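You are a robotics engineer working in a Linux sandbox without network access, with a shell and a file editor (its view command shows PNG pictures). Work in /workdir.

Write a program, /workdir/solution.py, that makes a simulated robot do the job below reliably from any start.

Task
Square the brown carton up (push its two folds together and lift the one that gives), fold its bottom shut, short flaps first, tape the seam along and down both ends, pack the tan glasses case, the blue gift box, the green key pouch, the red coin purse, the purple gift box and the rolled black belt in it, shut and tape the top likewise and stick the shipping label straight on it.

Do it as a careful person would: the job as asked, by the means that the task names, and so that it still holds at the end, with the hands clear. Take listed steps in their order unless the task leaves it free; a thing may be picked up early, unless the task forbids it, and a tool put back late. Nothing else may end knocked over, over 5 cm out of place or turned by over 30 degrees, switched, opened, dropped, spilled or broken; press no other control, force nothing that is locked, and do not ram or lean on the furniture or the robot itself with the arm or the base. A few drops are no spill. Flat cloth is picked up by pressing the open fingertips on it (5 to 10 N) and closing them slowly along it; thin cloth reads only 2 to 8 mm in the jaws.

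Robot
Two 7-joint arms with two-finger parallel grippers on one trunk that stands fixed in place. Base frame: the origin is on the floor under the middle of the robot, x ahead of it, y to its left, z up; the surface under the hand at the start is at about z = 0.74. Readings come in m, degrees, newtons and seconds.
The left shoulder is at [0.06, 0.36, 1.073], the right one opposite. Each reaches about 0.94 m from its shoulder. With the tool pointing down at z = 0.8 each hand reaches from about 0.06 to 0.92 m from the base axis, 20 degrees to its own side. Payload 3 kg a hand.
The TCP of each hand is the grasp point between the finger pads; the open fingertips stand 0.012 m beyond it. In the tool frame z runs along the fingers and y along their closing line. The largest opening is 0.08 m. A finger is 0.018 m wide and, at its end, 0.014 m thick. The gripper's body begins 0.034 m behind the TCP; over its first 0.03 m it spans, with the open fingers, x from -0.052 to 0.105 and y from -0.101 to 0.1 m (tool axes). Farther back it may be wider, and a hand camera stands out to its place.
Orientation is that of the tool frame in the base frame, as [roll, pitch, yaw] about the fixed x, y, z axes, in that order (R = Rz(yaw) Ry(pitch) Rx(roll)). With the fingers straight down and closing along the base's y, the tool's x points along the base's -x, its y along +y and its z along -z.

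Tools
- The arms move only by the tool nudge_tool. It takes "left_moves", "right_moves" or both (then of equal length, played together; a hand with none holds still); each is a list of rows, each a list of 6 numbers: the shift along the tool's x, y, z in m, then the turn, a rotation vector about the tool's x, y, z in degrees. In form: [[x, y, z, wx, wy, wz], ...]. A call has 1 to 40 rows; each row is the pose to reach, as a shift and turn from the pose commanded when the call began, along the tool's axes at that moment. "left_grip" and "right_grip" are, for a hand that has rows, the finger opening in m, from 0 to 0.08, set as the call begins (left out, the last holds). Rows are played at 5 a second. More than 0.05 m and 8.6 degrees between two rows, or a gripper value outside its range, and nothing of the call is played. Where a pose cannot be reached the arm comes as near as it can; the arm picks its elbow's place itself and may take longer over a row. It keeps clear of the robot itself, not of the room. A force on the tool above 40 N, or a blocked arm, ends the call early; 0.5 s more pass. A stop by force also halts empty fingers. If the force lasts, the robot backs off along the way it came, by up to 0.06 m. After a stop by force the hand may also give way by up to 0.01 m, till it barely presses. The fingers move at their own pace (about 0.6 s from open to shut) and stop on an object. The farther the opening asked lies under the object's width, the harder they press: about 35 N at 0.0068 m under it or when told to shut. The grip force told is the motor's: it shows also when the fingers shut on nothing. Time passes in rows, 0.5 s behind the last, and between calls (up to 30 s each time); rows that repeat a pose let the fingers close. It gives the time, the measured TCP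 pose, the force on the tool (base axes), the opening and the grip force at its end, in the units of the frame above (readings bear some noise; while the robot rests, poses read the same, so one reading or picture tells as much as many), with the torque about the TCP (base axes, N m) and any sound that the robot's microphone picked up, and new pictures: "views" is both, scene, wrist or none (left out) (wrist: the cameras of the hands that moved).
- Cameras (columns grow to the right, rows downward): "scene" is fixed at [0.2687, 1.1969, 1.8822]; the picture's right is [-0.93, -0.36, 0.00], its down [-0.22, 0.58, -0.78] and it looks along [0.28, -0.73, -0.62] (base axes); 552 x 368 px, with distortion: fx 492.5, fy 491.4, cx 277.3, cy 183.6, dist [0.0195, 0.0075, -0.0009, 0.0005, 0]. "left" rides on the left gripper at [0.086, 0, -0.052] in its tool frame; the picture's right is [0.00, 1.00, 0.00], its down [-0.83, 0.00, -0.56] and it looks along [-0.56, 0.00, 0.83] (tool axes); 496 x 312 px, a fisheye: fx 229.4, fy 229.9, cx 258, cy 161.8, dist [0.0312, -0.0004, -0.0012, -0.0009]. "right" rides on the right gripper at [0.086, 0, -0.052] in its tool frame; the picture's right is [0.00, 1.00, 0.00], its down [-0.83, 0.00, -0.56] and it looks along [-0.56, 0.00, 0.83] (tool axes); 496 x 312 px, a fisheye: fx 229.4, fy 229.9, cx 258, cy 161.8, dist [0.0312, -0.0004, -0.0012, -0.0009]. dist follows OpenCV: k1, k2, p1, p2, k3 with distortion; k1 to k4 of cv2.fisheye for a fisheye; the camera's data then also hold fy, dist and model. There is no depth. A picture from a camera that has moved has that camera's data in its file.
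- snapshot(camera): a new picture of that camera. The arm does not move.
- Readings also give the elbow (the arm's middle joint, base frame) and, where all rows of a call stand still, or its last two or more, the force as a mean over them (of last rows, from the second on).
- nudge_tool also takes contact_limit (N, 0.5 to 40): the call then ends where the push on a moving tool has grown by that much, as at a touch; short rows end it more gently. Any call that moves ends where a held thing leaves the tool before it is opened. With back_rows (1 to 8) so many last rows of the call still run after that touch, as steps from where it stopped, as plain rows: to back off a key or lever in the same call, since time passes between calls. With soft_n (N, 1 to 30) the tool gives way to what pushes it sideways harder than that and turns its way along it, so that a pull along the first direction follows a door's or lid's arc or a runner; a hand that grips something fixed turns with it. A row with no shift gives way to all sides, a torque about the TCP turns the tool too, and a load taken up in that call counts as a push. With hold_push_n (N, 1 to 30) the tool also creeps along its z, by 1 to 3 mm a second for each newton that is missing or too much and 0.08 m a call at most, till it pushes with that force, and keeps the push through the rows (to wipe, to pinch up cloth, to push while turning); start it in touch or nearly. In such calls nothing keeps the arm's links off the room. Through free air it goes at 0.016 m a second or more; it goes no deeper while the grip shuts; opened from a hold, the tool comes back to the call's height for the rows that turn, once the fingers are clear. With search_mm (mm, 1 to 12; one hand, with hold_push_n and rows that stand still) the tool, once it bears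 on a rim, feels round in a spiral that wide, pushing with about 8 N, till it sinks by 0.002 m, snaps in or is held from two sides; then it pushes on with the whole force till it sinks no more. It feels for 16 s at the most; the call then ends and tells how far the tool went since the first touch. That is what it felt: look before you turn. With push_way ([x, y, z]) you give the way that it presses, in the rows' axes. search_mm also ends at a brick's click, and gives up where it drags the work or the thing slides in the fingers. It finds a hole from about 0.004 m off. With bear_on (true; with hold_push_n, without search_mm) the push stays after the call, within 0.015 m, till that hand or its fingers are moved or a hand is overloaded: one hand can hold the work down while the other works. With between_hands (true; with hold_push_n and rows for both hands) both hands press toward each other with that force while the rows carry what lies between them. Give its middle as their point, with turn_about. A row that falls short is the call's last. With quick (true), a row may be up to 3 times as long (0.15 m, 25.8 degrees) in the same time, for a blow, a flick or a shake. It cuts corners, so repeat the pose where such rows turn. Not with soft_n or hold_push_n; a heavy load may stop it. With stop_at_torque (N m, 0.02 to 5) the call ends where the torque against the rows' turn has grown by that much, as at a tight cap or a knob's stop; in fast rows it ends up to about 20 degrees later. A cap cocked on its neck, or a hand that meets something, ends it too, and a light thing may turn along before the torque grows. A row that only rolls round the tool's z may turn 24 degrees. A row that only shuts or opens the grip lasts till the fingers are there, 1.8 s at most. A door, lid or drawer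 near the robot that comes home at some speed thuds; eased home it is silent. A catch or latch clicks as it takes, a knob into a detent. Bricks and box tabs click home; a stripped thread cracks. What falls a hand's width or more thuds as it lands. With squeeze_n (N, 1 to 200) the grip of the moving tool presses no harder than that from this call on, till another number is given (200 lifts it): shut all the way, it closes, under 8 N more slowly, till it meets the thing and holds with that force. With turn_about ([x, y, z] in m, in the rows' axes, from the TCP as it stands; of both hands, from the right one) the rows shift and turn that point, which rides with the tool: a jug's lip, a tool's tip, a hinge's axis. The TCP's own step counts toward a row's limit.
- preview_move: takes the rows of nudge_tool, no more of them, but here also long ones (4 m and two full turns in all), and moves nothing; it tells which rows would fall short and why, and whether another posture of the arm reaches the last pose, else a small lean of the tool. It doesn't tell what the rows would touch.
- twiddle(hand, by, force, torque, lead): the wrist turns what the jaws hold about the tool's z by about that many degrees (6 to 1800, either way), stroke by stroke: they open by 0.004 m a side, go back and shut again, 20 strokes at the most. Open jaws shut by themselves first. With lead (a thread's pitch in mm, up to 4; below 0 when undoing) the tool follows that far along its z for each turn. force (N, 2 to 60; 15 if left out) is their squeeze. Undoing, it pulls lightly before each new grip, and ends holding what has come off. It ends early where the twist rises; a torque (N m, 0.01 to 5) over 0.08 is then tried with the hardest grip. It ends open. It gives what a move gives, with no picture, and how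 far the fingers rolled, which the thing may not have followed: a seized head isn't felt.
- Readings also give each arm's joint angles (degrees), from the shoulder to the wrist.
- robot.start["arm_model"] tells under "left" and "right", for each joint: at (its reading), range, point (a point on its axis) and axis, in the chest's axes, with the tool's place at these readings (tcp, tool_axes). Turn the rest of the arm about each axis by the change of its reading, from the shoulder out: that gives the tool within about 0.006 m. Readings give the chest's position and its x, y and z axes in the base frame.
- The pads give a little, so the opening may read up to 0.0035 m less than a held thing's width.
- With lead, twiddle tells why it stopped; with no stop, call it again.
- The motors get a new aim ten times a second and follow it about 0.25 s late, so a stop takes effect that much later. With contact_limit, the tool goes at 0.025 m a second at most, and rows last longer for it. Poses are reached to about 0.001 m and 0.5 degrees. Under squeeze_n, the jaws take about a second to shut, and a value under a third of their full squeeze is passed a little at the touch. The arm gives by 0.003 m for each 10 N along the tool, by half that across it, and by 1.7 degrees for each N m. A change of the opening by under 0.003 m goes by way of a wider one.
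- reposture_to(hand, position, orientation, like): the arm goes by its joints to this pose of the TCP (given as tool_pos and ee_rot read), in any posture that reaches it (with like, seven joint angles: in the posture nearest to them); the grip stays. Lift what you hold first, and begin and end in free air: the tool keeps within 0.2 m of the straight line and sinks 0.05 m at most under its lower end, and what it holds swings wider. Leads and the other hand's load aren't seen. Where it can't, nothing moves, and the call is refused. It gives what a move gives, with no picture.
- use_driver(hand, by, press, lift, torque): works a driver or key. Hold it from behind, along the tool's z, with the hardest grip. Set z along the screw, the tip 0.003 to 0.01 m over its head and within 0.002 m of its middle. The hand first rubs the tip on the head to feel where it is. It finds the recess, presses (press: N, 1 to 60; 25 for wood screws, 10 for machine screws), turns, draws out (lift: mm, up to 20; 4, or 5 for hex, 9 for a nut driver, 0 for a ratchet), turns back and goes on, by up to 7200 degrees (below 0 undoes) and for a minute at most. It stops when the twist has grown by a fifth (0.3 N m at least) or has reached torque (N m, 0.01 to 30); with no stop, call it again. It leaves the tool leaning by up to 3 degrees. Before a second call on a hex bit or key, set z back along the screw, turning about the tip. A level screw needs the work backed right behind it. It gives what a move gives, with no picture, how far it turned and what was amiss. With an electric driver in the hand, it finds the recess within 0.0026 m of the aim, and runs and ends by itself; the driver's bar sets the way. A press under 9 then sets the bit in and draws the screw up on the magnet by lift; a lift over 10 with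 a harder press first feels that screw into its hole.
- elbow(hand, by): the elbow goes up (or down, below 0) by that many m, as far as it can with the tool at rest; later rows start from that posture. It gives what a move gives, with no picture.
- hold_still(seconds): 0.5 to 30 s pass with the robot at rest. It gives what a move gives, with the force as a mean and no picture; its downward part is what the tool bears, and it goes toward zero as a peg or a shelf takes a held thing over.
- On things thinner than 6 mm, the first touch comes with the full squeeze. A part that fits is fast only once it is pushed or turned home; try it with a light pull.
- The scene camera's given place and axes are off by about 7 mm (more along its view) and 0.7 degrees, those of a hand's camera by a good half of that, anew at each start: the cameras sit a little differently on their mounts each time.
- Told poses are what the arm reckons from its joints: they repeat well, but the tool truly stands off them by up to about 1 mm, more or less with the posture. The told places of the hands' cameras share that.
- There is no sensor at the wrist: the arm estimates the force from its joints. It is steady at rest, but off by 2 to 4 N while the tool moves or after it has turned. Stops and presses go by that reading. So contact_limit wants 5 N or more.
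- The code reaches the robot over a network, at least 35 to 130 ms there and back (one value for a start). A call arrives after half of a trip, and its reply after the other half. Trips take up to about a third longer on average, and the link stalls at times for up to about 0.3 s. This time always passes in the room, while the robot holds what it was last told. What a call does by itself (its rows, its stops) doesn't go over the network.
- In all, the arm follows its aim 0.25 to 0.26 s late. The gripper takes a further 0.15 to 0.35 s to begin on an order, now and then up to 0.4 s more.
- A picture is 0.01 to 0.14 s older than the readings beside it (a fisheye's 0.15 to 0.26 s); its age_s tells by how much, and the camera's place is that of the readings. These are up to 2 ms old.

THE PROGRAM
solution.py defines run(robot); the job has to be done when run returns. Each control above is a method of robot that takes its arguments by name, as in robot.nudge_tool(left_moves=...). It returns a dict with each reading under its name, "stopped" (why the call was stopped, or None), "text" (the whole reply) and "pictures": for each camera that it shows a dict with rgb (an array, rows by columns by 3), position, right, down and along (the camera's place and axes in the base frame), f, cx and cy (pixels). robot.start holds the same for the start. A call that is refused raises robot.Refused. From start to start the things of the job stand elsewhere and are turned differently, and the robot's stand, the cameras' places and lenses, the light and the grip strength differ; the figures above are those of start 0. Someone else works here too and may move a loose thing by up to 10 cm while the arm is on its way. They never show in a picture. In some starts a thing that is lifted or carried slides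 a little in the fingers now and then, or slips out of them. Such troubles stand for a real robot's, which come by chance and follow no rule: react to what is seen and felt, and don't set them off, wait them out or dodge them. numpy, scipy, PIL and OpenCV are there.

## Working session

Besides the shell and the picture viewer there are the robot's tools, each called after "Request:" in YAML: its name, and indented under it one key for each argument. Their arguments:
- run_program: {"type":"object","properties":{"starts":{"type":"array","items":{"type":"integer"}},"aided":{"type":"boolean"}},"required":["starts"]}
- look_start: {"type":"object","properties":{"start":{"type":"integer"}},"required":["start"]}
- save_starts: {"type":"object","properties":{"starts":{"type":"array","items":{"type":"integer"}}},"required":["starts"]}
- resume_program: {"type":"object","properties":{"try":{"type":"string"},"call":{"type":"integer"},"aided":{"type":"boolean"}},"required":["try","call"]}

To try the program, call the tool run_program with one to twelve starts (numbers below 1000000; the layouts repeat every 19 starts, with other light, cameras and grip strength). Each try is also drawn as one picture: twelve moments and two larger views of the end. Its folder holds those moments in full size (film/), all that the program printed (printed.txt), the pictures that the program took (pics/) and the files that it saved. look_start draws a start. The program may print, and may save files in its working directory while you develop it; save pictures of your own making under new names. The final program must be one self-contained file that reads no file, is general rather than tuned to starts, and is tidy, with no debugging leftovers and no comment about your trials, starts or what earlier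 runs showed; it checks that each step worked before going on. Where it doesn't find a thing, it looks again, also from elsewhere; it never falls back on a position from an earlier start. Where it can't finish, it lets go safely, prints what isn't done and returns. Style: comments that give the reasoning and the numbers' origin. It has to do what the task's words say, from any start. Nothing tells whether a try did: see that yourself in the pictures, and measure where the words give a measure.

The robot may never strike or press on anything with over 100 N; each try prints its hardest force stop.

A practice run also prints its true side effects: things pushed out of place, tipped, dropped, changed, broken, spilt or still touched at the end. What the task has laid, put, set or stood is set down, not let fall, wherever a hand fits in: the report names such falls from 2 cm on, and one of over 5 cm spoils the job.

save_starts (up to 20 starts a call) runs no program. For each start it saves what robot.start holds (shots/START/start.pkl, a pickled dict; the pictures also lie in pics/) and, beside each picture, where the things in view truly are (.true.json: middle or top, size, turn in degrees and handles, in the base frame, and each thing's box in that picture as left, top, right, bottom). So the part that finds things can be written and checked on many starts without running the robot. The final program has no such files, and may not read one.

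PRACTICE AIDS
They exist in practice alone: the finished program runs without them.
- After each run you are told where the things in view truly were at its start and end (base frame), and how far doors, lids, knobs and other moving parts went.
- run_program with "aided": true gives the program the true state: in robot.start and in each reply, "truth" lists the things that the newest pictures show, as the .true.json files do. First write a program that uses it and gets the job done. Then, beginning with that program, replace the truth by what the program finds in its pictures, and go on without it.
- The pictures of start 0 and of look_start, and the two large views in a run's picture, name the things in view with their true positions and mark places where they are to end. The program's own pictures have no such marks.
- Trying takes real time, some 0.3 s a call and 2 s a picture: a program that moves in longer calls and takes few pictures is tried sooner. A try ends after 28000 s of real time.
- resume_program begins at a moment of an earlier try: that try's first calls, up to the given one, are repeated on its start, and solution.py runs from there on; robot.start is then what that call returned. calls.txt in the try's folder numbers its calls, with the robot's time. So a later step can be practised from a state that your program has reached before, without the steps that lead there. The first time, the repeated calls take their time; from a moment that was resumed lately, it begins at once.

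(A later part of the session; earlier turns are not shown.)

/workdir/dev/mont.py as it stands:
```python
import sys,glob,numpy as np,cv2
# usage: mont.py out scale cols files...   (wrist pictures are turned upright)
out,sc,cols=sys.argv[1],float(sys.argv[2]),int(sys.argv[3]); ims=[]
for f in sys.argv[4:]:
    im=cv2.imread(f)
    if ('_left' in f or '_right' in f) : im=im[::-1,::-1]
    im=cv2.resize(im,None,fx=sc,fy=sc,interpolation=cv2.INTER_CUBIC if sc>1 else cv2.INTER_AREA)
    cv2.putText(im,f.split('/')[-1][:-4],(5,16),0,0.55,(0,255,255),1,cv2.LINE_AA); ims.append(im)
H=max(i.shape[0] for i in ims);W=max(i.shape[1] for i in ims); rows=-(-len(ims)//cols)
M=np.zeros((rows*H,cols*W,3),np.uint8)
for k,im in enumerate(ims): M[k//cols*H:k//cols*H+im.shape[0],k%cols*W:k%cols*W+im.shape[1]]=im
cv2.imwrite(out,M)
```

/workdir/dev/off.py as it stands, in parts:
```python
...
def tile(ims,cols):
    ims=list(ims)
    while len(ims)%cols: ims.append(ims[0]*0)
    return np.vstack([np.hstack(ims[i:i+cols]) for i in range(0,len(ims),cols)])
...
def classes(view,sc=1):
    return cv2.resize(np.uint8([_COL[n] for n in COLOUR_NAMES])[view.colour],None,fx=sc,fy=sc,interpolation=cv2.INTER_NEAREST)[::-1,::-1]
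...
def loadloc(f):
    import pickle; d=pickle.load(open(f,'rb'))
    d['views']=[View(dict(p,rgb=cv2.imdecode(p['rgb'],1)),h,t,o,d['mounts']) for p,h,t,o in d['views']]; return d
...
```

Request:
run_program:
  starts: [304,305,308,311,312,314,317,318,321]
  aided: true

```text
start 304: the program ran to its end; ended at 805 s after 319 calls; force stops 0; side effects: none; picture: runs/077_start304/film.png
truly, at the start (base frame, m): tan glasses case middle [0.753, 0.232, 0.756], turned 85.0 degrees; brown carton inside top [0.665, 0.004, 0.828], turned -105.0 degrees; blue gift box middle [0.856, -0.623, 0.751], turned 150.0 degrees; green key pouch middle [0.818, -0.505, 0.751], turned -62.0 degrees; red coin purse middle [0.904, -0.104, 0.752], turned -137.0 degrees; purple gift box middle [0.62, -0.58, 0.754], turned 58.0 degrees; rolled black belt middle [0.667, 0.213, 0.755], turned -47.0 degrees; shipping label middle [0.876, 0.267, 0.815], turned -102.0 degrees; brown carton right bottom flap middle [0.568, -0.182, 0.745], turned to -0.0 degrees (shut 90.0, open 0.0); brown carton back bottom flap middle [0.573, -0.147, 0.752], turned to 0.0 degrees (shut 90.0, open 0.0); brown carton right wall middle [0.655, -0.205, 0.745], turned to 2.0 degrees (shut 90.0, open 0.0); brown carton back wall middle [0.664, -0.171, 0.752], turned to 178.0 degrees (shut 90.0, open 0.0); brown carton right top flap middle [0.742, -0.228, 0.745], turned to -0.0 degrees (shut 90.0, open 0.0); brown carton left bottom flap middle [0.63, 0.05, 0.749], turned to 0.0 degrees (shut 90.0, open 0.0); brown carton back top flap middle [0.755, -0.195, 0.752], turned to 0.0 degrees (shut 90.0, open 0.0); red tape gun middle [0.784, -0.36, 0.769], turned -8.0 degrees
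truly, at the end (base frame, m): brown carton middle [0.633, -0.083, 0.876], turned -9.0 degrees; tan glasses case middle [0.723, 0.341, 0.756], turned 85.0 degrees; brown carton inside top [0.647, 0.002, 0.921], turned -9.0 degrees; blue gift box middle [0.856, -0.623, 0.751], turned 150.0 degrees; green key pouch middle [0.853, -0.516, 0.751], turned -93.0 degrees; red coin purse middle [0.635, -0.456, 0.752], turned -119.0 degrees; purple gift box middle [0.62, -0.58, 0.754], turned 58.0 degrees; rolled black belt middle [0.634, 0.271, 0.755], turned -46.0 degrees; shipping label middle [0.876, 0.267, 0.815], turned -102.0 degrees; brown carton back wall middle [0.666, 0.087, 0.876], turned to 91.9 degrees (shut 90.0, open 0.0); brown carton front bottom flap middle [0.64, -0.041, 0.927], turned to 90.2 degrees (shut 90.0, open 0.0); brown carton back bottom flap middle [0.659, 0.045, 0.927], turned to 90.1 degrees (shut 90.0, open 0.0); red tape gun middle [0.782, -0.357, 0.769], turned -8.0 degrees; brown carton left bottom flap middle [0.572, 0.013, 0.922], turned to 91.2 degrees (shut 90.0, open 0.0); brown carton left wall middle [0.529, 0.022, 0.876], turned to 88.1 degrees (shut 90.0, open 0.0); brown carton front top flap middle [0.633, -0.083, 0.783], turned to 0.7 degrees (shut 90.0, open 0.0)
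truly, parts that move: brown carton right bottom flap turns from 90 (shut) to 0 (open) degrees: -0 at the start, -0 to 149.8 on the way, 91 at the end; brown carton back bottom flap turns from 90 (shut) to 0 (open) degrees: 0 at the start, 0 to 90.2 on the way, 90.1 at the end; brown carton right wall turns from 90 (shut) to 0 (open) degrees: 2 at the start, 2 to 131.9 on the way, 88.1 at the end; brown carton back wall turns from 90 (shut) to 0 (open) degrees: 178 at the start, 48.1 to 178 on the way, 91.9 at the end; brown carton right top flap turns from 90 (shut) to 0 (open) degrees: -0 at the start, -0 to -0 on the way, 0 at the end; brown carton left bottom flap turns from 90 (shut) to 0 (open) degrees: 0 at the start, 0 to 150.1 on the way, 91.2 at the end; brown carton back top flap turns from 90 (shut) to 0 (open) degrees: 0 at the start, 0 to 0.7 on the way, 0.6 at the end; brown carton front bottom flap turns from 90 (shut) to 0 (open) degrees: 0 at the start, 0 to 90.3 on the way, 90.2 at the end

start 305: the program ran to its end; ended at 765 s after 312 calls; force stops 0; side effects: none; picture: runs/077_start305/film.png
truly, at the start (base frame, m): brown carton middle [0.731, 0.088, 0.742], turned -88.0 degrees; tan glasses case middle [0.614, 0.364, 0.756], turned -32.0 degrees; brown carton inside top [0.686, 0.086, 0.828], turned -88.0 degrees; blue gift box middle [0.786, -0.384, 0.751], turned 0.0 degrees; green key pouch middle [0.627, -0.434, 0.751], turned 93.0 degrees; red coin purse middle [0.825, 0.293, 0.752], turned -173.0 degrees; purple gift box middle [0.922, -0.465, 0.754], turned -127.0 degrees; rolled black belt middle [0.628, 0.246, 0.755], turned -6.0 degrees; shipping label middle [0.79, 0.422, 0.815], turned -105.0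 degrees; red tape gun middle [0.731, -0.266, 0.769], turned -4.0 degrees; brown carton left bottom flap middle [0.64, 0.12, 0.749], turned to 0.0 degrees (shut 90.0, open 0.0); brown carton back bottom flap middle [0.643, -0.085, 0.752], turned to 0.0 degrees (shut 90.0, open 0.0); brown carton front bottom flap middle [0.637, 0.084, 0.742], turned to 0.0 degrees (shut 90.0, open 0.0); brown carton back wall middle [0.737, -0.082, 0.752], turned to 178.0 degrees (shut 90.0, open 0.0); brown carton left wall middle [0.73, 0.123, 0.749], turned to 2.0 degrees (shut 90.0, open 0.0); brown carton back top flap middle [0.831, -0.078, 0.752], turned to 0.0 degrees (shut 90.0, open 0.0)
truly, at the end (base frame, m): brown carton middle [0.642, -0.073, 0.876], turned -4.0 degrees; tan glasses case middle [0.614, 0.364, 0.756], turned -32.0 degrees; brown carton inside top [0.647, 0.014, 0.921], turned -4.0 degrees; blue gift box middle [0.794, -0.389, 0.751], turned -3.0 degrees; green key pouch middle [0.617, -0.435, 0.751], turned 103.0 degrees; red coin purse middle [0.82, 0.243, 0.752], turned 90.0 degrees; purple gift box middle [0.922, -0.465, 0.754], turned -127.0 degrees; rolled black belt middle [0.718, 0.296, 0.755], turned -6.0 degrees; shipping label middle [0.79, 0.422, 0.815], turned -105.0 degrees; brown carton back wall middle [0.659, 0.1, 0.876], turned to 92.3 degrees (shut 90.0, open 0.0); brown carton back bottom flap middle [0.656, 0.057, 0.927], turned to 90.1 degrees (shut 90.0, open 0.0); red tape gun middle [0.728, -0.265, 0.769], turned -4.0 degrees; brown carton front bottom flap middle [0.644, -0.03, 0.927], turned to 90.2 degrees (shut 90.0, open 0.0); brown carton left bottom flap middle [0.571, 0.017, 0.923], turned to 90.3 degrees (shut 90.0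, open 0.0); label feeder middle [0.816, 0.415, 0.777], turned -105.0 degrees; brown carton left wall middle [0.528, 0.021, 0.876], turned to 87.7 degrees (shut 90.0, open 0.0)
truly, parts that move: brown carton left bottom flap turns from 90 (shut) to 0 (open) degrees: 0 at the start, 0 to 148.7 on the way, 90.3 at the end; brown carton back bottom flap turns from 90 (shut) to 0 (open) degrees: 0 at the start, 0 to 90.1 on the way, 90.1 at the end; brown carton front bottom flap turns from 90 (shut) to 0 (open) degrees: 0 at the start, 0 to 90.3 on the way, 90.2 at the end; brown carton back wall turns from 90 (shut) to 0 (open) degrees: 178 at the start, 48.3 to 178 on the way, 92.3 at the end; brown carton left wall turns from 90 (shut) to 0 (open) degrees: 2 at the start, 2 to 131.7 on the way, 87.7 at the end; brown carton back top flap turns from 90 (shut) to 0 (open) degrees: 0 at the start, 0 to 0.6 on the way, 0.3 at the end; brown carton left top flap turns from 90 (shut) to 0 (open) degrees: 0 at the start, 0 to 0 on the way, -0 at the end; brown carton right bottom flap turns from 90 (shut) to 0 (open) degrees: -0 at the start, -0 to 148.5 on the way, 90.2 at the end

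start 308: the program ran to its end; ended at 591 s after 196 calls; force stops 0; side effects: none; picture: runs/077_start308/film.png
truly, at the start (base frame, m): brown carton middle [0.652, 0.251, 0.742], turned -68.0 degrees; tan glasses case middle [0.719, 0.694, 0.756], turned -99.0 degrees; brown carton inside top [0.61, 0.234, 0.828], turned -68.0 degrees; blue gift box middle [0.772, -0.292, 0.751], turned 25.0 degrees; green key pouch middle [0.603, -0.247, 0.751], turned -114.0 degrees; red coin purse middle [0.626, 0.457, 0.752], turned 143.0 degrees; purple gift box middle [0.926, -0.238, 0.754], turned 44.0 degrees; rolled black belt middle [0.87, 0.68, 0.755], turned 101.0 degrees; shipping label middle [0.839, 0.538, 0.815], turned -97.0 degrees; brown carton back bottom flap middle [0.629, 0.058, 0.752], turned to 0.0 degrees (shut 90.0, open 0.0); brown carton back wall middle [0.716, 0.093, 0.752], turned to 178.0 degrees (shut 90.0, open 0.0); brown carton front bottom flap middle [0.565, 0.215, 0.742], turned to 0.0 degrees (shut 90.0, open 0.0); brown carton left bottom flap middle [0.555, 0.249, 0.749], turned to 0.0 degrees (shut 90.0, open 0.0); red tape gun middle [0.755, -0.088, 0.769], turned -8.0 degrees; brown carton back top flap middle [0.803, 0.129, 0.752], turned to 0.0 degrees (shut 90.0, open 0.0); brown carton left wall middle [0.638, 0.283, 0.749], turned to 2.0 degrees (shut 90.0, open 0.0)
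truly, at the end (base frame, m): brown carton middle [0.61, 0.076, 0.876], turned -8.0 degrees; tan glasses case middle [0.719, 0.694, 0.756], turned -99.0 degrees; brown carton inside top [0.621, 0.162, 0.921], turned -8.0 degrees; blue gift box middle [0.771, -0.293, 0.751], turned 26.0 degrees; green key pouch middle [0.603, -0.247, 0.751], turned -114.0 degrees; red coin purse middle [0.687, 0.49, 0.752], turned 142.0 degrees; purple gift box middle [0.926, -0.238, 0.754], turned 44.0 degrees; rolled black belt middle [0.87, 0.68, 0.755], turned 101.0 degrees; shipping label middle [0.839, 0.538, 0.815], turned -97.0 degrees; label feeder middle [0.865, 0.534, 0.777], turned -97.0 degrees; brown carton back bottom flap middle [0.635, 0.213, 0.953], turned to 53.0 degrees (shut 90.0, open 0.0); brown carton back wall middle [0.639, 0.247, 0.876], turned to 92.3 degrees (shut 90.0, open 0.0)
truly, parts that move: brown carton back bottom flap turns from 90 (shut) to 0 (open) degrees: 0 at the start, 0 to 89.7 on the way, 53 at the end; brown carton back wall turns from 90 (shut) to 0 (open) degrees: 178 at the start, 48 to 178 on the way, 92.3 at the end; brown carton front bottom flap turns from 90 (shut) to 0 (open) degrees: 0 at the start, -0.2 to 89 on the way, 52.6 at the end; brown carton left bottom flap turns from 90 (shut) to 0 (open) degrees: 0 at the start, 0 to 149.6 on the way, 91.1 at the end; brown carton back top flap turns from 90 (shut) to 0 (open) degrees: 0 at the start, 0 to 1.5 on the way, 1.5 at the end; brown carton left wall turns from 90 (shut) to 0 (open) degrees: 2 at the start, 2 to 132 on the way, 87.7 at the end; brown carton left top flap turns from 90 (shut) to 0 (open) degrees: 0 at the start, 0 to 0.1 on the way, 0 at the end; brown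 carton front top flap turns from 90 (shut) to 0 (open) degrees: 0 at the start, 0 to 1.3 on the way, 1 at the end

start 311: the program ran to its end; ended at 488 s after 162 calls; force stops 0; side effects: none; picture: runs/077_start311/film.png
truly, at the start (base frame, m): brown carton middle [0.648, 0.231, 0.742], turned -72.0 degrees; tan glasses case middle [0.84, 0.696, 0.756], turned -89.0 degrees; brown carton inside top [0.605, 0.217, 0.828], turned -72.0 degrees; blue gift box middle [0.772, -0.286, 0.751], turned -13.0 degrees; green key pouch middle [0.649, -0.262, 0.751], turned -54.0 degrees; red coin purse middle [0.608, 0.428, 0.752], turned -59.0 degrees; purple gift box middle [0.935, -0.232, 0.754], turned -110.0 degrees; rolled black belt middle [0.664, 0.572, 0.755], turned -11.0 degrees; shipping label middle [0.873, 0.543, 0.815], turned -118.0 degrees; brown carton left bottom flap middle [0.552, 0.237, 0.749], turned to 0.0 degrees (shut 90.0, open 0.0); brown carton back bottom flap middle [0.61, 0.04, 0.752], turned to 0.0 degrees (shut 90.0, open 0.0); brown carton back wall middle [0.699, 0.069, 0.752], turned to 178.0 degrees (shut 90.0, open 0.0); red tape gun middle [0.768, -0.097, 0.769], turned 2.0 degrees; brown carton front bottom flap middle [0.558, 0.202, 0.742], turned to 0.0 degrees (shut 90.0, open 0.0); brown carton left wall middle [0.637, 0.264, 0.749], turned to 2.0 degrees (shut 90.0, open 0.0); brown carton back top flap middle [0.789, 0.097, 0.752], turned to 0.0 degrees (shut 90.0, open 0.0)
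truly, at the end (base frame, m): brown carton middle [0.611, 0.043, 0.876], turned -9.0 degrees; tan glasses case middle [0.84, 0.696, 0.756], turned -89.0 degrees; brown carton inside top [0.624, 0.128, 0.921], turned -9.0 degrees; blue gift box middle [0.772, -0.286, 0.751], turned -13.0 degrees; green key pouch middle [0.649, -0.262, 0.751], turned -54.0 degrees; red coin purse middle [0.609, 0.495, 0.752], turned -59.0 degrees; purple gift box middle [0.935, -0.232, 0.754], turned -110.0 degrees; rolled black belt middle [0.664, 0.572, 0.755], turned -11.0 degrees; shipping label middle [0.873, 0.543, 0.815], turned -118.0 degrees; label feeder middle [0.896, 0.531, 0.777], turned -118.0 degrees; brown carton back bottom flap middle [0.638, 0.179, 0.953], turned to 53.1 degrees (shut 90.0, open 0.0); brown carton back wall middle [0.644, 0.213, 0.876], turned to 92.3 degrees (shut 90.0, open 0.0)
truly, parts that move: brown carton left bottom flap turns from 90 (shut) to 0 (open) degrees: 0 at the start, 0 to 151 on the way, 92 at the end; brown carton back bottom flap turns from 90 (shut) to 0 (open) degrees: 0 at the start, 0 to 89.8 on the way, 53.1 at the end; brown carton back wall turns from 90 (shut) to 0 (open) degrees: 178 at the start, 48.3 to 178 on the way, 92.3 at the end; brown carton front bottom flap turns from 90 (shut) to 0 (open) degrees: 0 at the start, -0.1 to 89.6 on the way, 53 at the end; brown carton left wall turns from 90 (shut) to 0 (open) degrees: 2 at the start, 2 to 131.7 on the way, 87.7 at the end; brown carton back top flap turns from 90 (shut) to 0 (open) degrees: 0 at the start, 0 to 1.1 on the way, 1.1 at the end; brown carton left top flap turns from 90 (shut) to 0 (open) degrees: 0 at the start, 0 to 0 on the way, 0 at the end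; brown carton front top flap turns from 90 (shut) to 0 (open) degrees: 0 at the start, 0 to 1.9 on the way, 1.5 at the end

start 312: the program ran to its end; ended at 737 s after 307 calls; force stops 0; side effects: none; picture: runs/077_start312/film.png
truly, at the start (base frame, m): tan glasses case middle [0.864, 0.568, 0.756], turned 180.0 degrees; brown carton inside top [0.632, 0.219, 0.828], turned -91.0 degrees; blue gift box middle [0.898, -0.347, 0.751], turned 151.0 degrees; green key pouch middle [0.652, -0.319, 0.751], turned -13.0 degrees; red coin purse middle [0.904, 0.237, 0.752], turned 41.0 degrees; purple gift box middle [0.755, -0.448, 0.754], turned 15.0 degrees; rolled black belt middle [0.666, 0.415, 0.755], turned 123.0 degrees; shipping label middle [0.787, 0.442, 0.815], turned -91.0 degrees; brown carton back bottom flap middle [0.58, 0.05, 0.752], turned to 0.0 degrees (shut 90.0, open 0.0); brown carton back wall middle [0.673, 0.049, 0.752], turned to 178.0 degrees (shut 90.0, open 0.0); red tape gun middle [0.798, -0.173, 0.769], turned 5.0 degrees; brown carton back top flap middle [0.767, 0.047, 0.752], turned to 0.0 degrees (shut 90.0, open 0.0); brown carton left bottom flap middle [0.587, 0.255, 0.749], turned to 0.0 degrees (shut 90.0, open 0.0); brown carton front bottom flap middle [0.582, 0.22, 0.742], turned to 0.0 degrees (shut 90.0, open 0.0); brown carton left wall middle [0.677, 0.254, 0.749], turned to 2.0 degrees (shut 90.0, open 0.0); brown carton left top flap middle [0.767, 0.252, 0.749], turned to 0.0 degrees (shut 90.0, open 0.0)
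truly, at the end (base frame, m): brown carton middle [0.639, -0.045, 0.876], turned -8.0 degrees; tan glasses case middle [0.864, 0.568, 0.756], turned 180.0 degrees; brown carton inside top [0.65, 0.041, 0.921], turned -8.0 degrees; blue gift box middle [0.945, -0.366, 0.751], turned 171.0 degrees; green key pouch middle [0.583, -0.337, 0.751], turned -21.0 degrees; red coin purse middle [0.82, 0.251, 0.752], turned 90.0 degrees; purple gift box middle [0.752, -0.469, 0.754], turned -10.0 degrees; rolled black belt middle [0.666, 0.415, 0.755], turned 123.0 degrees; shipping label middle [0.787, 0.442, 0.815], turned -91.0 degrees; brown carton back wall middle [0.668, 0.126, 0.876], turned to 92.3 degrees (shut 90.0, open 0.0); brown carton back bottom flap middle [0.663, 0.083, 0.929], turned to 87.6 degrees (shut 90.0, open 0.0); brown carton left bottom flap middle [0.575, 0.049, 0.923], turned to 90.2 degrees (shut 90.0, open 0.0); brown carton left wall middle [0.533, 0.057, 0.876], turned to 87.7 degrees (shut 90.0, open 0.0); label feeder middle [0.813, 0.442, 0.777], turned -91.0 degrees; brown carton back top flap middle [0.668, 0.126, 0.783], turned to -0.2 degrees (shut 90.0, open 0.0); brown carton front bottom flap middle [0.645, -0.002, 0.929], turned to 87.7 degrees (shut 90.0, open 0.0)
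truly, parts that move: brown carton back bottom flap turns from 90 (shut) to 0 (open) degrees: 0 at the start, 0 to 89.9 on the way, 87.6 at the end; brown carton back wall turns from 90 (shut) to 0 (open) degrees: 178 at the start, 47.5 to 178 on the way, 92.3 at the end; brown carton back top flap turns from 90 (shut) to 0 (open) degrees: 0 at the start, -0.2 to 1.6 on the way, -0.2 at the end; brown carton left bottom flap turns from 90 (shut) to 0 (open) degrees: 0 at the start, 0 to 148.7 on the way, 90.2 at the end; brown carton front bottom flap turns from 90 (shut) to 0 (open) degrees: 0 at the start, -0.2 to 89.8 on the way, 87.7 at the end; brown carton left wall turns from 90 (shut) to 0 (open) degrees: 2 at the start, 2 to 132.5 on the way, 87.7 at the end; brown carton left top flap turns from 90 (shut) to 0 (open) degrees: 0 at the start, 0 to 0 on the way, -0 at the end; brown carton front top flap turns from 90 (shut) to 0 (open) degrees: 0 at the start, 0 to 1.9 on the way, 1.3 at the end

start 314: the program ran to its end; ended at 722 s after 255 calls; force stops 0; side effects: none; picture: runs/077_start314/film.png
truly, at the start (base frame, m): brown carton middle [0.661, 0.109, 0.742], turned -77.0 degrees; tan glasses case middle [0.684, 0.504, 0.756], turned -168.0 degrees; brown carton inside top [0.617, 0.099, 0.828], turned -77.0 degrees; blue gift box middle [0.778, -0.435, 0.751], turned 63.0 degrees; green key pouch middle [0.593, -0.416, 0.751], turned 174.0 degrees; red coin purse middle [0.886, 0.221, 0.752], turned -104.0 degrees; purple gift box middle [0.891, -0.411, 0.754], turned 103.0 degrees; rolled black belt middle [0.673, 0.353, 0.755], turned 165.0 degrees; shipping label middle [0.769, 0.365, 0.815], turned -82.0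 degrees; brown carton back bottom flap middle [0.607, -0.078, 0.752], turned to 0.0 degrees (shut 90.0, open 0.0); brown carton back wall middle [0.699, -0.057, 0.752], turned to 178.0 degrees (shut 90.0, open 0.0); brown carton left bottom flap middle [0.565, 0.123, 0.749], turned to 0.0 degrees (shut 90.0, open 0.0); brown carton left wall middle [0.653, 0.143, 0.749], turned to 2.0 degrees (shut 90.0, open 0.0); brown carton front bottom flap middle [0.569, 0.088, 0.742], turned to 0.0 degrees (shut 90.0, open 0.0); brown carton back top flap middle [0.79, -0.036, 0.752], turned to 0.0 degrees (shut 90.0, open 0.0); red tape gun middle [0.794, -0.251, 0.769], turned 17.0 degrees
truly, at the end (base frame, m): brown carton middle [0.623, -0.083, 0.876], turned -14.0 degrees; tan glasses case middle [0.684, 0.504, 0.756], turned -168.0 degrees; blue gift box middle [0.76, -0.466, 0.751], turned 62.0 degrees; green key pouch middle [0.593, -0.416, 0.751], turned 174.0 degrees; red coin purse middle [0.821, 0.213, 0.752], turned -104.0 degrees; purple gift box middle [0.895, -0.411, 0.754], turned 103.0 degrees; rolled black belt middle [0.673, 0.353, 0.755], turned 165.0 degrees; shipping label middle [0.769, 0.365, 0.815], turned -82.0 degrees; label feeder middle [0.794, 0.369, 0.777], turned -82.0 degrees
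truly, parts that move: brown carton back bottom flap turns from 90 (shut) to 0 (open) degrees: 0 at the start, 0 to 88.7 on the way, 52.4 at the end; brown carton back wall turns from 90 (shut) to 0 (open) degrees: 178 at the start, 47.7 to 178 on the way, 92.3 at the end; brown carton left bottom flap turns from 90 (shut) to 0 (open) degrees: 0 at the start, 0 to 150.5 on the way, 91.5 at the end; brown carton left wall turns from 90 (shut) to 0 (open) degrees: 2 at the start, 2 to 132.3 on the way, 87.7 at the end; brown carton front bottom flap turns from 90 (shut) to 0 (open) degrees: 0 at the start, -0.1 to 88.7 on the way, 52.4 at the end; brown carton back top flap turns from 90 (shut) to 0 (open) degrees: 0 at the start, 0 to 1.1 on the way, 1.1 at the end; brown carton left top flap turns from 90 (shut) to 0 (open) degrees: 0 at the start, 0 to 0 on the way, 0 at the end; brown carton front top flap turns from 90 (shut) to 0 (open) degrees: 0 at the start, 0 to 1.7 on the way, 1.3 at the end

start 317: the program ran to its end; ended at 677 s after 279 calls; force stops 0; side effects: none; picture: runs/077_start317/film.png
truly, at the start (base frame, m): brown carton middle [0.74, 0.131, 0.742], turned -94.0 degrees; tan glasses case middle [0.641, 0.493, 0.756], turned 31.0 degrees; brown carton inside top [0.696, 0.134, 0.828], turned -94.0 degrees; blue gift box middle [0.716, -0.388, 0.751], turned -26.0 degrees; green key pouch middle [0.584, -0.386, 0.751], turned 49.0 degrees; red coin purse middle [0.695, 0.333, 0.752], turned -156.0 degrees; purple gift box middle [0.837, -0.381, 0.754], turned 169.0 degrees; rolled black belt middle [0.59, 0.314, 0.755], turned -162.0 degrees; shipping label middle [0.821, 0.357, 0.815], turned -82.0 degrees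; red tape gun middle [0.718, -0.228, 0.769], turned -10.0 degrees; brown carton left bottom flap middle [0.653, 0.172, 0.749], turned to 0.0 degrees (shut 90.0, open 0.0); brown carton right bottom flap middle [0.637, -0.067, 0.745], turned to -0.0 degrees (shut 90.0, open 0.0); brown carton back wall middle [0.729, -0.038, 0.752], turned to 178.0 degrees (shut 90.0, open 0.0); brown carton back bottom flap middle [0.635, -0.032, 0.752], turned to 0.0 degrees (shut 90.0, open 0.0); brown carton front bottom flap middle [0.646, 0.137, 0.742], turned to 0.0 degrees (shut 90.0, open 0.0); brown carton back top flap middle [0.823, -0.044, 0.752], turned to 0.0 degrees (shut 90.0, open 0.0)
truly, at the end (base frame, m): brown carton middle [0.626, -0.073, 0.876], turned -13.0 degrees; tan glasses case middle [0.641, 0.493, 0.756], turned 31.0 degrees; brown carton inside top [0.645, 0.012, 0.921], turned -13.0 degrees; blue gift box middle [0.733, -0.406, 0.751], turned -42.0 degrees; green key pouch middle [0.581, -0.385, 0.751], turned 53.0 degrees; red coin purse middle [0.695, 0.333, 0.752], turned -156.0 degrees; purple gift box middle [0.867, -0.376, 0.754], turned 180.0 degrees; rolled black belt middle [0.592, 0.371, 0.755], turned -161.0 degrees; shipping label middle [0.821, 0.357, 0.815], turned -82.0 degrees; brown carton back wall middle [0.67, 0.095, 0.876], turned to 92.2 degrees (shut 90.0, open 0.0); brown carton back bottom flap middle [0.661, 0.053, 0.927], turned to 90.3 degrees (shut 90.0, open 0.0); brown carton left bottom flap middle [0.571, 0.027, 0.922], turned to 91.2 degrees (shut 90.0, open 0.0); brown carton front bottom flap middle [0.635, -0.031, 0.927], turned to 90.2 degrees (shut 90.0, open 0.0); red tape gun middle [0.715, -0.227, 0.769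], turned -10.0 degrees; brown carton left wall middle [0.529, 0.038, 0.876], turned to 87.8 degrees (shut 90.0, open 0.0); label feeder middle [0.847, 0.36, 0.777], turned -82.0 degrees
truly, parts that move: brown carton left bottom flap turns from 90 (shut) to 0 (open) degrees: 0 at the start, 0 to 150.3 on the way, 91.2 at the end; brown carton right bottom flap turns from 90 (shut) to 0 (open) degrees: -0 at the start, -0 to 149.5 on the way, 90.7 at the end; brown carton back wall turns from 90 (shut) to 0 (open) degrees: 178 at the start, 47.7 to 178 on the way, 92.2 at the end; brown carton back bottom flap turns from 90 (shut) to 0 (open) degrees: 0 at the start, 0 to 90.3 on the way, 90.3 at the end; brown carton front bottom flap turns from 90 (shut) to 0 (open) degrees: 0 at the start, 0 to 90.3 on the way, 90.2 at the end; brown carton back top flap turns from 90 (shut) to 0 (open) degrees: 0 at the start, 0 to 1.7 on the way, 1.2 at the end; brown carton left wall turns from 90 (shut) to 0 (open) degrees: 2 at the start, 2 to 132.3 on the way, 87.8 at the end; brown carton left top flap turns from 90 (shut) to 0 (open) degrees: 0 at the start, 0 to 0 on the way, -0 at the end

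start 318: the program ran to its end; ended at 685 s after 285 calls; force stops 0; side effects: none; picture: runs/077_start318/film.png
truly, at the start (base frame, m): brown carton middle [0.722, 0.219, 0.742], turned -99.0 degrees; tan glasses case middle [0.595, 0.487, 0.756], turned 85.0 degrees; brown carton inside top [0.678, 0.226, 0.828], turned -99.0 degrees; blue gift box middle [0.69, -0.403, 0.751], turned 49.0 degrees; green key pouch middle [0.643, -0.31, 0.751], turned 1.0 degrees; red coin purse middle [0.733, 0.552, 0.752], turned -172.0 degrees; purple gift box middle [0.82, -0.335, 0.754], turned 39.0 degrees; rolled black belt middle [0.715, 0.412, 0.755], turned 70.0 degrees; shipping label middle [0.856, 0.486, 0.815], turned -108.0 degrees; brown carton right bottom flap middle [0.602, 0.03, 0.745], turned to -0.0 degrees (shut 90.0, open 0.0); brown carton back bottom flap middle [0.603, 0.065, 0.752], turned to 0.0 degrees (shut 90.0, open 0.0); brown carton back wall middle [0.696, 0.051, 0.752], turned to 178.0 degrees (shut 90.0, open 0.0); red tape gun middle [0.73, -0.196, 0.769], turned 5.0 degrees; brown carton back top flap middle [0.789, 0.037, 0.752], turned to 0.0 degrees (shut 90.0, open 0.0); brown carton front bottom flap middle [0.629, 0.233, 0.742], turned to 0.0 degrees (shut 90.0, open 0.0); brown carton left bottom flap middle [0.638, 0.267, 0.749], turned to 0.0 degrees (shut 90.0, open 0.0)
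truly, at the end (base frame, m): brown carton middle [0.622, -0.041, 0.876], turned -11.0 degrees; tan glasses case middle [0.595, 0.487, 0.756], turned 85.0 degrees; brown carton inside top [0.639, 0.044, 0.921], turned -11.0 degrees; blue gift box middle [0.648, -0.397, 0.751], turned 70.0 degrees; green key pouch middle [0.643, -0.31, 0.751], turned 1.0 degrees; red coin purse middle [0.733, 0.552, 0.752], turned -172.0 degrees; purple gift box middle [0.832, -0.352, 0.754], turned 26.0 degrees; rolled black belt middle [0.715, 0.412, 0.755], turned 70.0 degrees; shipping label middle [0.856, 0.486, 0.815], turned -108.0 degrees; brown carton back wall middle [0.662, 0.128, 0.876], turned to 92.2 degrees (shut 90.0, open 0.0); brown carton back bottom flap middle [0.653, 0.085, 0.927], turned to 90.2 degrees (shut 90.0, open 0.0); brown carton left bottom flap middle [0.564, 0.057, 0.922], turned to 91.0 degrees (shut 90.0, open 0.0); brown carton left wall middle [0.522, 0.067, 0.876], turned to 87.8 degrees (shut 90.0, open 0.0); brown carton back top flap middle [0.661, 0.126, 0.783], turned to 1.7 degrees (shut 90.0, open 0.0); red tape gun middle [0.727, -0.196, 0.769], turned 6.0 degrees; brown carton front bottom flap middle [0.63, 0.001, 0.927], turned to 90.2 degrees (shut 90.0, open 0.0)
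truly, parts that move: brown carton right bottom flap turns from 90 (shut) to 0 (open) degrees: -0 at the start, -0 to 150.1 on the way, 91.1 at the end; brown carton back bottom flap turns from 90 (shut) to 0 (open) degrees: 0 at the start, 0 to 90.2 on the way, 90.2 at the end; brown carton back wall turns from 90 (shut) to 0 (open) degrees: 178 at the start, 47.3 to 178 on the way, 92.2 at the end; brown carton back top flap turns from 90 (shut) to 0 (open) degrees: 0 at the start, 0 to 2.1 on the way, 1.7 at the end; brown carton front bottom flap turns from 90 (shut) to 0 (open) degrees: 0 at the start, 0 to 90.3 on the way, 90.2 at the end; brown carton left bottom flap turns from 90 (shut) to 0 (open) degrees: 0 at the start, 0 to 149.9 on the way, 91 at the end; brown carton left wall turns from 90 (shut) to 0 (open) degrees: 2 at the start, 2 to 132.7 on the way, 87.8 at the end; brown carton front top flap turns from 90 (shut) to 0 (open) degrees: 0 at the start, 0 to 1.4 on the way, 0.9 at the end

start 321: the program ran to its end; ended at 554 s after 182 calls; force stops 0; side effects: none; picture: runs/077_start321/film.png
truly, at the start (base frame, m): brown carton middle [0.707, 0.202, 0.742], turned -95.0 degrees; tan glasses case middle [0.674, 0.571, 0.756], turned -76.0 degrees; brown carton inside top [0.662, 0.206, 0.828], turned -95.0 degrees; blue gift box middle [0.893, -0.335, 0.751], turned 131.0 degrees; green key pouch middle [0.629, -0.357, 0.751], turned 39.0 degrees; red coin purse middle [0.938, 0.274, 0.752], turned -107.0 degrees; purple gift box middle [0.747, -0.323, 0.754], turned -83.0 degrees; rolled black belt middle [0.69, 0.435, 0.755], turned -145.0 degrees; shipping label middle [0.857, 0.453, 0.815], turned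 -75.0 degrees; red tape gun middle [0.797, -0.169, 0.769], turned -4.0 degrees; brown carton right bottom flap middle [0.599, 0.005, 0.745], turned to -0.0 degrees (shut 90.0, open 0.0); brown carton left bottom flap middle [0.62, 0.245, 0.749], turned to 0.0 degrees (shut 90.0, open 0.0); brown carton back wall middle [0.692, 0.033, 0.752], turned to 178.0 degrees (shut 90.0, open 0.0); brown carton back bottom flap middle [0.599, 0.041, 0.752], turned to 0.0 degrees (shut 90.0, open 0.0); brown carton front bottom flap middle [0.613, 0.21, 0.742], turned to 0.0 degrees (shut 90.0, open 0.0); brown carton back top flap middle [0.786, 0.024, 0.752], turned to 0.0 degrees (shut 90.0, open 0.0)
truly, at the end (base frame, m): brown carton middle [0.62, -0.036, 0.876], turned -12.0 degrees; tan glasses case middle [0.674, 0.571, 0.756], turned -76.0 degrees; brown carton inside top [0.637, 0.049, 0.921], turned -12.0 degrees; blue gift box middle [0.901, -0.366, 0.751], turned 131.0 degrees; green key pouch middle [0.628, -0.358, 0.751], turned 40.0 degrees; red coin purse middle [0.812, 0.275, 0.752], turned -109.0 degrees; purple gift box middle [0.678, -0.288, 0.754], turned -106.0 degrees; rolled black belt middle [0.69, 0.435, 0.755], turned -145.0 degrees; shipping label middle [0.857, 0.453, 0.815], turned -75.0 degrees; label feeder middle [0.882, 0.459, 0.777], turned -75.0 degrees; red tape gun middle [0.884, -0.277, 0.773], turned -163.0 degrees
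truly, parts that move: brown carton right bottom flap turns from 90 (shut) to 0 (open) degrees: -0 at the start, -0 to 150.1 on the way, 91.3 at the end; brown carton left bottom flap turns from 90 (shut) to 0 (open) degrees: 0 at the start, 0 to 149.7 on the way, 91.1 at the end; brown carton back wall turns from 90 (shut) to 0 (open) degrees: 178 at the start, 48 to 178 on the way, 92.2 at the end; brown carton back bottom flap turns from 90 (shut) to 0 (open) degrees: 0 at the start, 0 to 89.7 on the way, 53 at the end; brown carton front bottom flap turns from 90 (shut) to 0 (open) degrees: 0 at the start, -0.2 to 89.4 on the way, 52.8 at the end; brown carton back top flap turns from 90 (shut) to 0 (open) degrees: 0 at the start, 0 to 1.6 on the way, 1.1 at the end; brown carton left wall turns from 90 (shut) to 0 (open) degrees: 2 at the start, 2 to 132 on the way, 87.8 at the end; brown carton front top flap turns from 90 (shut) to 0 (open) degrees: 0 at the start, 0 to 2 on the way, 1.4 at the end
```

```bash
cd /workdir; for r in runs/077_*; do echo == $r; grep -hE '^(DROP|FALLEN|LOST|droop|slid [1-9]|TAPE|Done|Not done|EXC|Trying)' $r/log.txt | grep -v 'test slip' | cut -c1-220 | sed 's/Trying to tape the bottom/TRY/; s/FALLEN tape gun/  F/'; done; python3 dev/mont.py v/m.png 1 2 $(for s in 308 311 314 321; do ls runs/077_start$s/film/*.png | tail -1; done)
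```

```text
== runs/077_start304
DROP 17/36 pitch 28 expect 793 -320 740 -65
  F 693 -365 751 mid 734 -368 776 yaw -41 tilt 15 f0.96 ([0.733, -0.368, 0.777], -41.0, 15)
DROP 21/36 pitch 42 expect 812 -296 740 -82
slid 72
TRY: the tape gun has slid in the fingers.
slid 70
DROP 32/36 pitch 86 expect 792 -214 740 -105
slid 57
TRY: the tape gun has slid in the fingers.
slid 58
droop -0.4
TAPE 0.31 0.40 0.50 0.77
== runs/077_start305
DROP 11/36 pitch 10 expect 726 -294 740 -38
  F 731 -309 752 mid 771 -301 778 yaw -26 tilt 18 f0.94 ([0.771, -0.301, 0.778], -26.0, 18)
DROP 23/36 pitch 49 expect 802 -258 740 -89
  F 674 -343 746 mid 701 -359 781 yaw -54 tilt 12 f0.97 ([0.701, -0.358, 0.782], -54.0, 12)
DROP 29/36 pitch 73 expect 805 -232 740 -103
slid 48
TRY: the tape gun has slid in the fingers.
slid 50
droop -0.5
TAPE 0.24 0.44 0.49 0.78
== runs/077_start308
DROP 12/36 pitch 15 expect 754 -109 740 -42
  F 710 -120 740 mid 747 -129 769 yaw -40 tilt 0 f0.96 ([0.747, -0.13, 0.769], -40.0, 0)
DROP 16/28 pitch 50 expect 784 -96 740 -87
LOST {'name': 'red tape gun', 'centre': [0.681, -0.076, 0.789], 'size': [0.307, 0.125, 0.058], 'yaw': -59.0, 'tilt': 90, 'foot_top_z': [0.676, 0.903], 'handles': [[0.633, 0.004, 0.772]]}
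TRY: the tape gun is not seen on the table.
LOST {'name': 'red tape gun', 'centre': [0.681, -0.076, 0.789], 'size': [0.307, 0.125, 0.058], 'yaw': -59.0, 'tilt': 90, 'foot_top_z': [0.676, 0.903], 'handles': [[0.633, 0.004, 0.772]]}
TRY: the tape gun is not seen on the table.
LOST {'name': 'red tape gun', 'centre': [0.681, -0.076, 0.789], 'size': [0.307, 0.125, 0.058], 'yaw': -59.0, 'tilt': 90, 'foot_top_z': [0.676, 0.903], 'handles': [[0.633, 0.004, 0.772]]}
TRY: the tape gun is not seen on the table.
== runs/077_start311
Trying to make room round the carton: the carton did not slide along.
DROP 18/36 pitch 30 expect 792 -120 740 -63
LOST None
TRY: the tape gun is not seen on the table.
LOST None
TRY: the tape gun is not seen on the table.
== runs/077_start312
DROP 14/36 pitch 15 expect 784 -216 740 -44
  F 759 -256 752 mid 798 -245 778 yaw -23 tilt 18 f0.94 ([0.798, -0.245, 0.778], -23.0, 18)
DROP 21/36 pitch 39 expect 822 -201 740 -78
  F 631 -304 760 mid 673 -296 782 yaw -27 tilt 19 f0.95 ([0.674, -0.296, 0.781], -27.0, 18)
DROP 25/36 pitch 55 expect 832 -192 740 -92
  F 649 -186 749 mid 676 -215 775 yaw -82 tilt 12 f0.92 ([0.676, -0.215, 0.775], -82.0, 13)
slid 47
droop -0.5
TAPE 0.28 0.47 0.54 0.80
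== runs/077_start314
DROP 13/36 pitch 8 expect 772 -293 740 -31
  F 722 -326 740 mid 760 -330 769 yaw -33 tilt 0 f0.93 ([0.761, -0.331, 0.769], -33.0, 0)
DROP 18/28 pitch 57 expect 797 -273 740 -96
  F 763 -332 749 mid 776 -362 783 yaw -100 tilt 11 f0.96 ([0.776, -0.362, 0.784], -100.0, 11)
DROP 26/36 pitch 57 expect 829 -248 740 -96
LOST None
TRY: the tape gun is not seen on the table.
LOST None
TRY: the tape gun is not seen on the table.
LOST None
TRY: the tape gun is not seen on the table.
== runs/077_start317
DROP 10/36 pitch 9 expect 712 -263 740 -39
  F 675 -286 749 mid 714 -292 776 yaw -43 tilt 13 f0.96 ([0.715, -0.292, 0.776], -43.0, 14)
DROP 24/36 pitch 54 expect 796 -239 740 -93
  F 727 -333 759 mid 754 -364 782 yaw -85 tilt 17 f0.95 ([0.753, -0.362, 0.782], -86.0, 19)
DROP 32/36 pitch 86 expect 786 -203 740 -105
slid 48
TRY: the tape gun has slid in the fingers.
slid 48
droop -1.0
TAPE 0.24 0.41 0.49 0.77
== runs/077_start318
DROP 17/36 pitch 24 expect 764 -221 740 -58
  F 757 -283 754 mid 789 -290 789 yaw -46 tilt 13 f0.95 ([0.788, -0.29, 0.789], -46.0, 13)
TRY: the hand met something on its way to the tape gun.
DROP 24/36 pitch 51 expect 809 -202 740 -89
  F 740 -283 752 mid 768 -299 787 yaw -62 tilt 12 f0.94 ([0.766, -0.3, 0.787], -63.0, 12)
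DROP 27/36 pitch 64 expect 812 -191 740 -97
slid 48
TRY: the tape gun has slid in the fingers.
slid 50
droop -0.3
TAPE 0.23 0.48 0.53 0.74
== runs/077_start321
DROP 10/36 pitch 8 expect 771 -211 740 -33
  F 764 -230 740 mid 801 -222 769 yaw -15 tilt 0 f0.91 ([0.797, -0.227, 0.777], -17.0, 15)
DROP 22/36 pitch 48 expect 818 -210 740 -86
slid 44
TRY: the tape gun has slid in the fingers.
slid 47
TRY: the load slipped out of the fingers.
LOST {'name': 'red tape gun', 'centre': [0.884, -0.277, 0.773], 'size': [0.307, 0.125, 0.058], 'yaw': -163.0, 'tilt': 176, 'foot_top_z': [0.732, 0.813], 'handles': [[0.978, -0.267, 0.779]]}
TRY: the tape gun is not seen on the table.
LOST {'name': 'red tape gun', 'centre': [0.884, -0.277, 0.773], 'size': [0.307, 0.125, 0.058], 'yaw': -163.0, 'tilt': 176, 'foot_top_z': [0.732, 0.813], 'handles': [[0.978, -0.267, 0.779]]}
TRY: the tape gun is not seen on the table.
```

View /workdir/v/m.png

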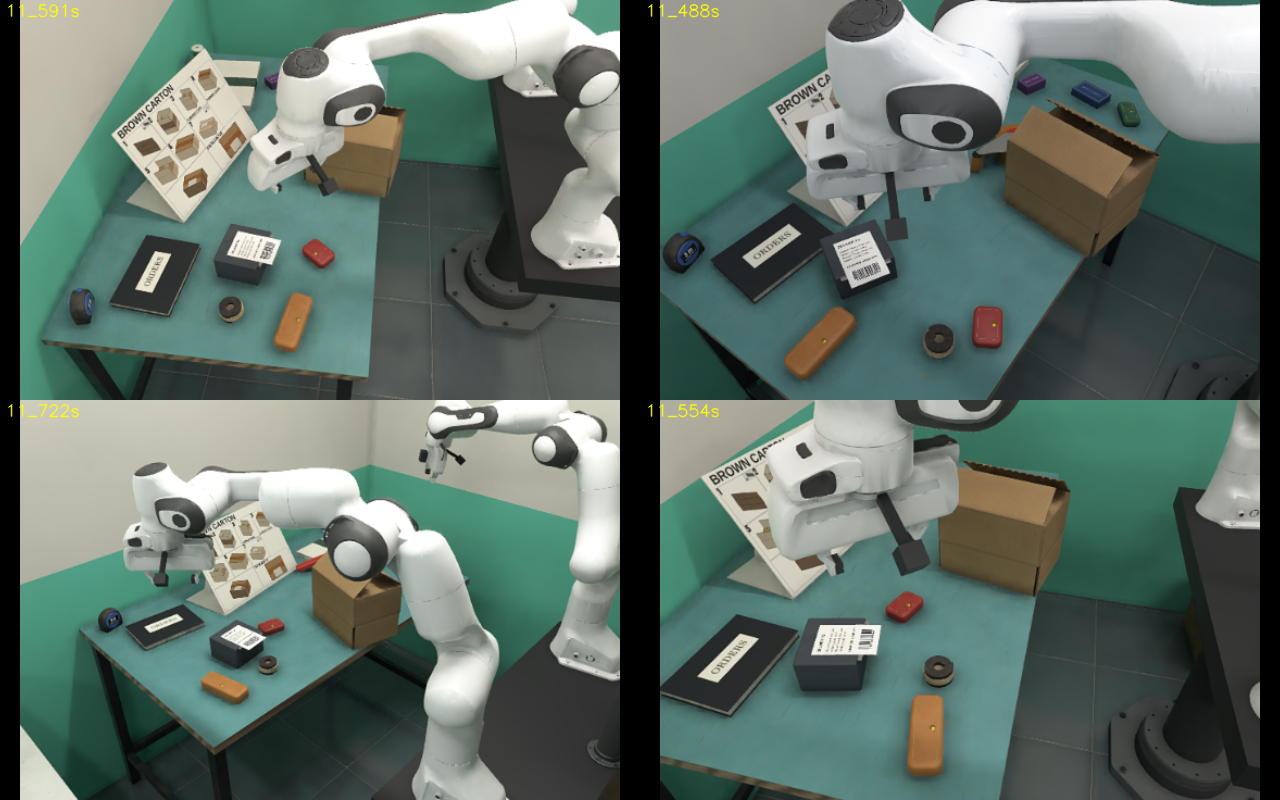

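```bash
cd /workdir; for s in 308 311 314 321; do ls runs/077_start$s/fall_*; done | tr '\n' ' '; cat > dev/g4.py <<'E'
exec(open('/workdir/dev/off.py').read())
ims=[]
for s in (308,311,314,321):
    f=sorted(glob.glob('/workdir/runs/077_start%d/fall_*.pkl'%s),key=lambda f:int(f.split('_')[-1][:-4]))[-1]
    d=loadloc(f); V=d['views']
    ims+=[V[i].picture['rgb'][::-1,::-1,::-1] for i in (1,3,5)]+[classes(V[5])]
cv2.imwrite('/workdir/v/m.png',tile(ims,4))
E
python3 dev/g4.py
```

```text
runs/077_start308/fall_123.pkl runs/077_start308/fall_163.pkl runs/077_start308/fall_179.pkl runs/077_start308/fall_196.pkl runs/077_start311/fall_146.pkl runs/077_start311/fall_162.pkl runs/077_start314/fall_137.pkl runs/077_start314/fall_170.pkl runs/077_start314/fall_222.pkl runs/077_start314/fall_238.pkl runs/077_start314/fall_255.pkl runs/077_start321/fall_121.pkl runs/077_start321/fall_166.pkl runs/077_start321/fall_182.pkl 
```

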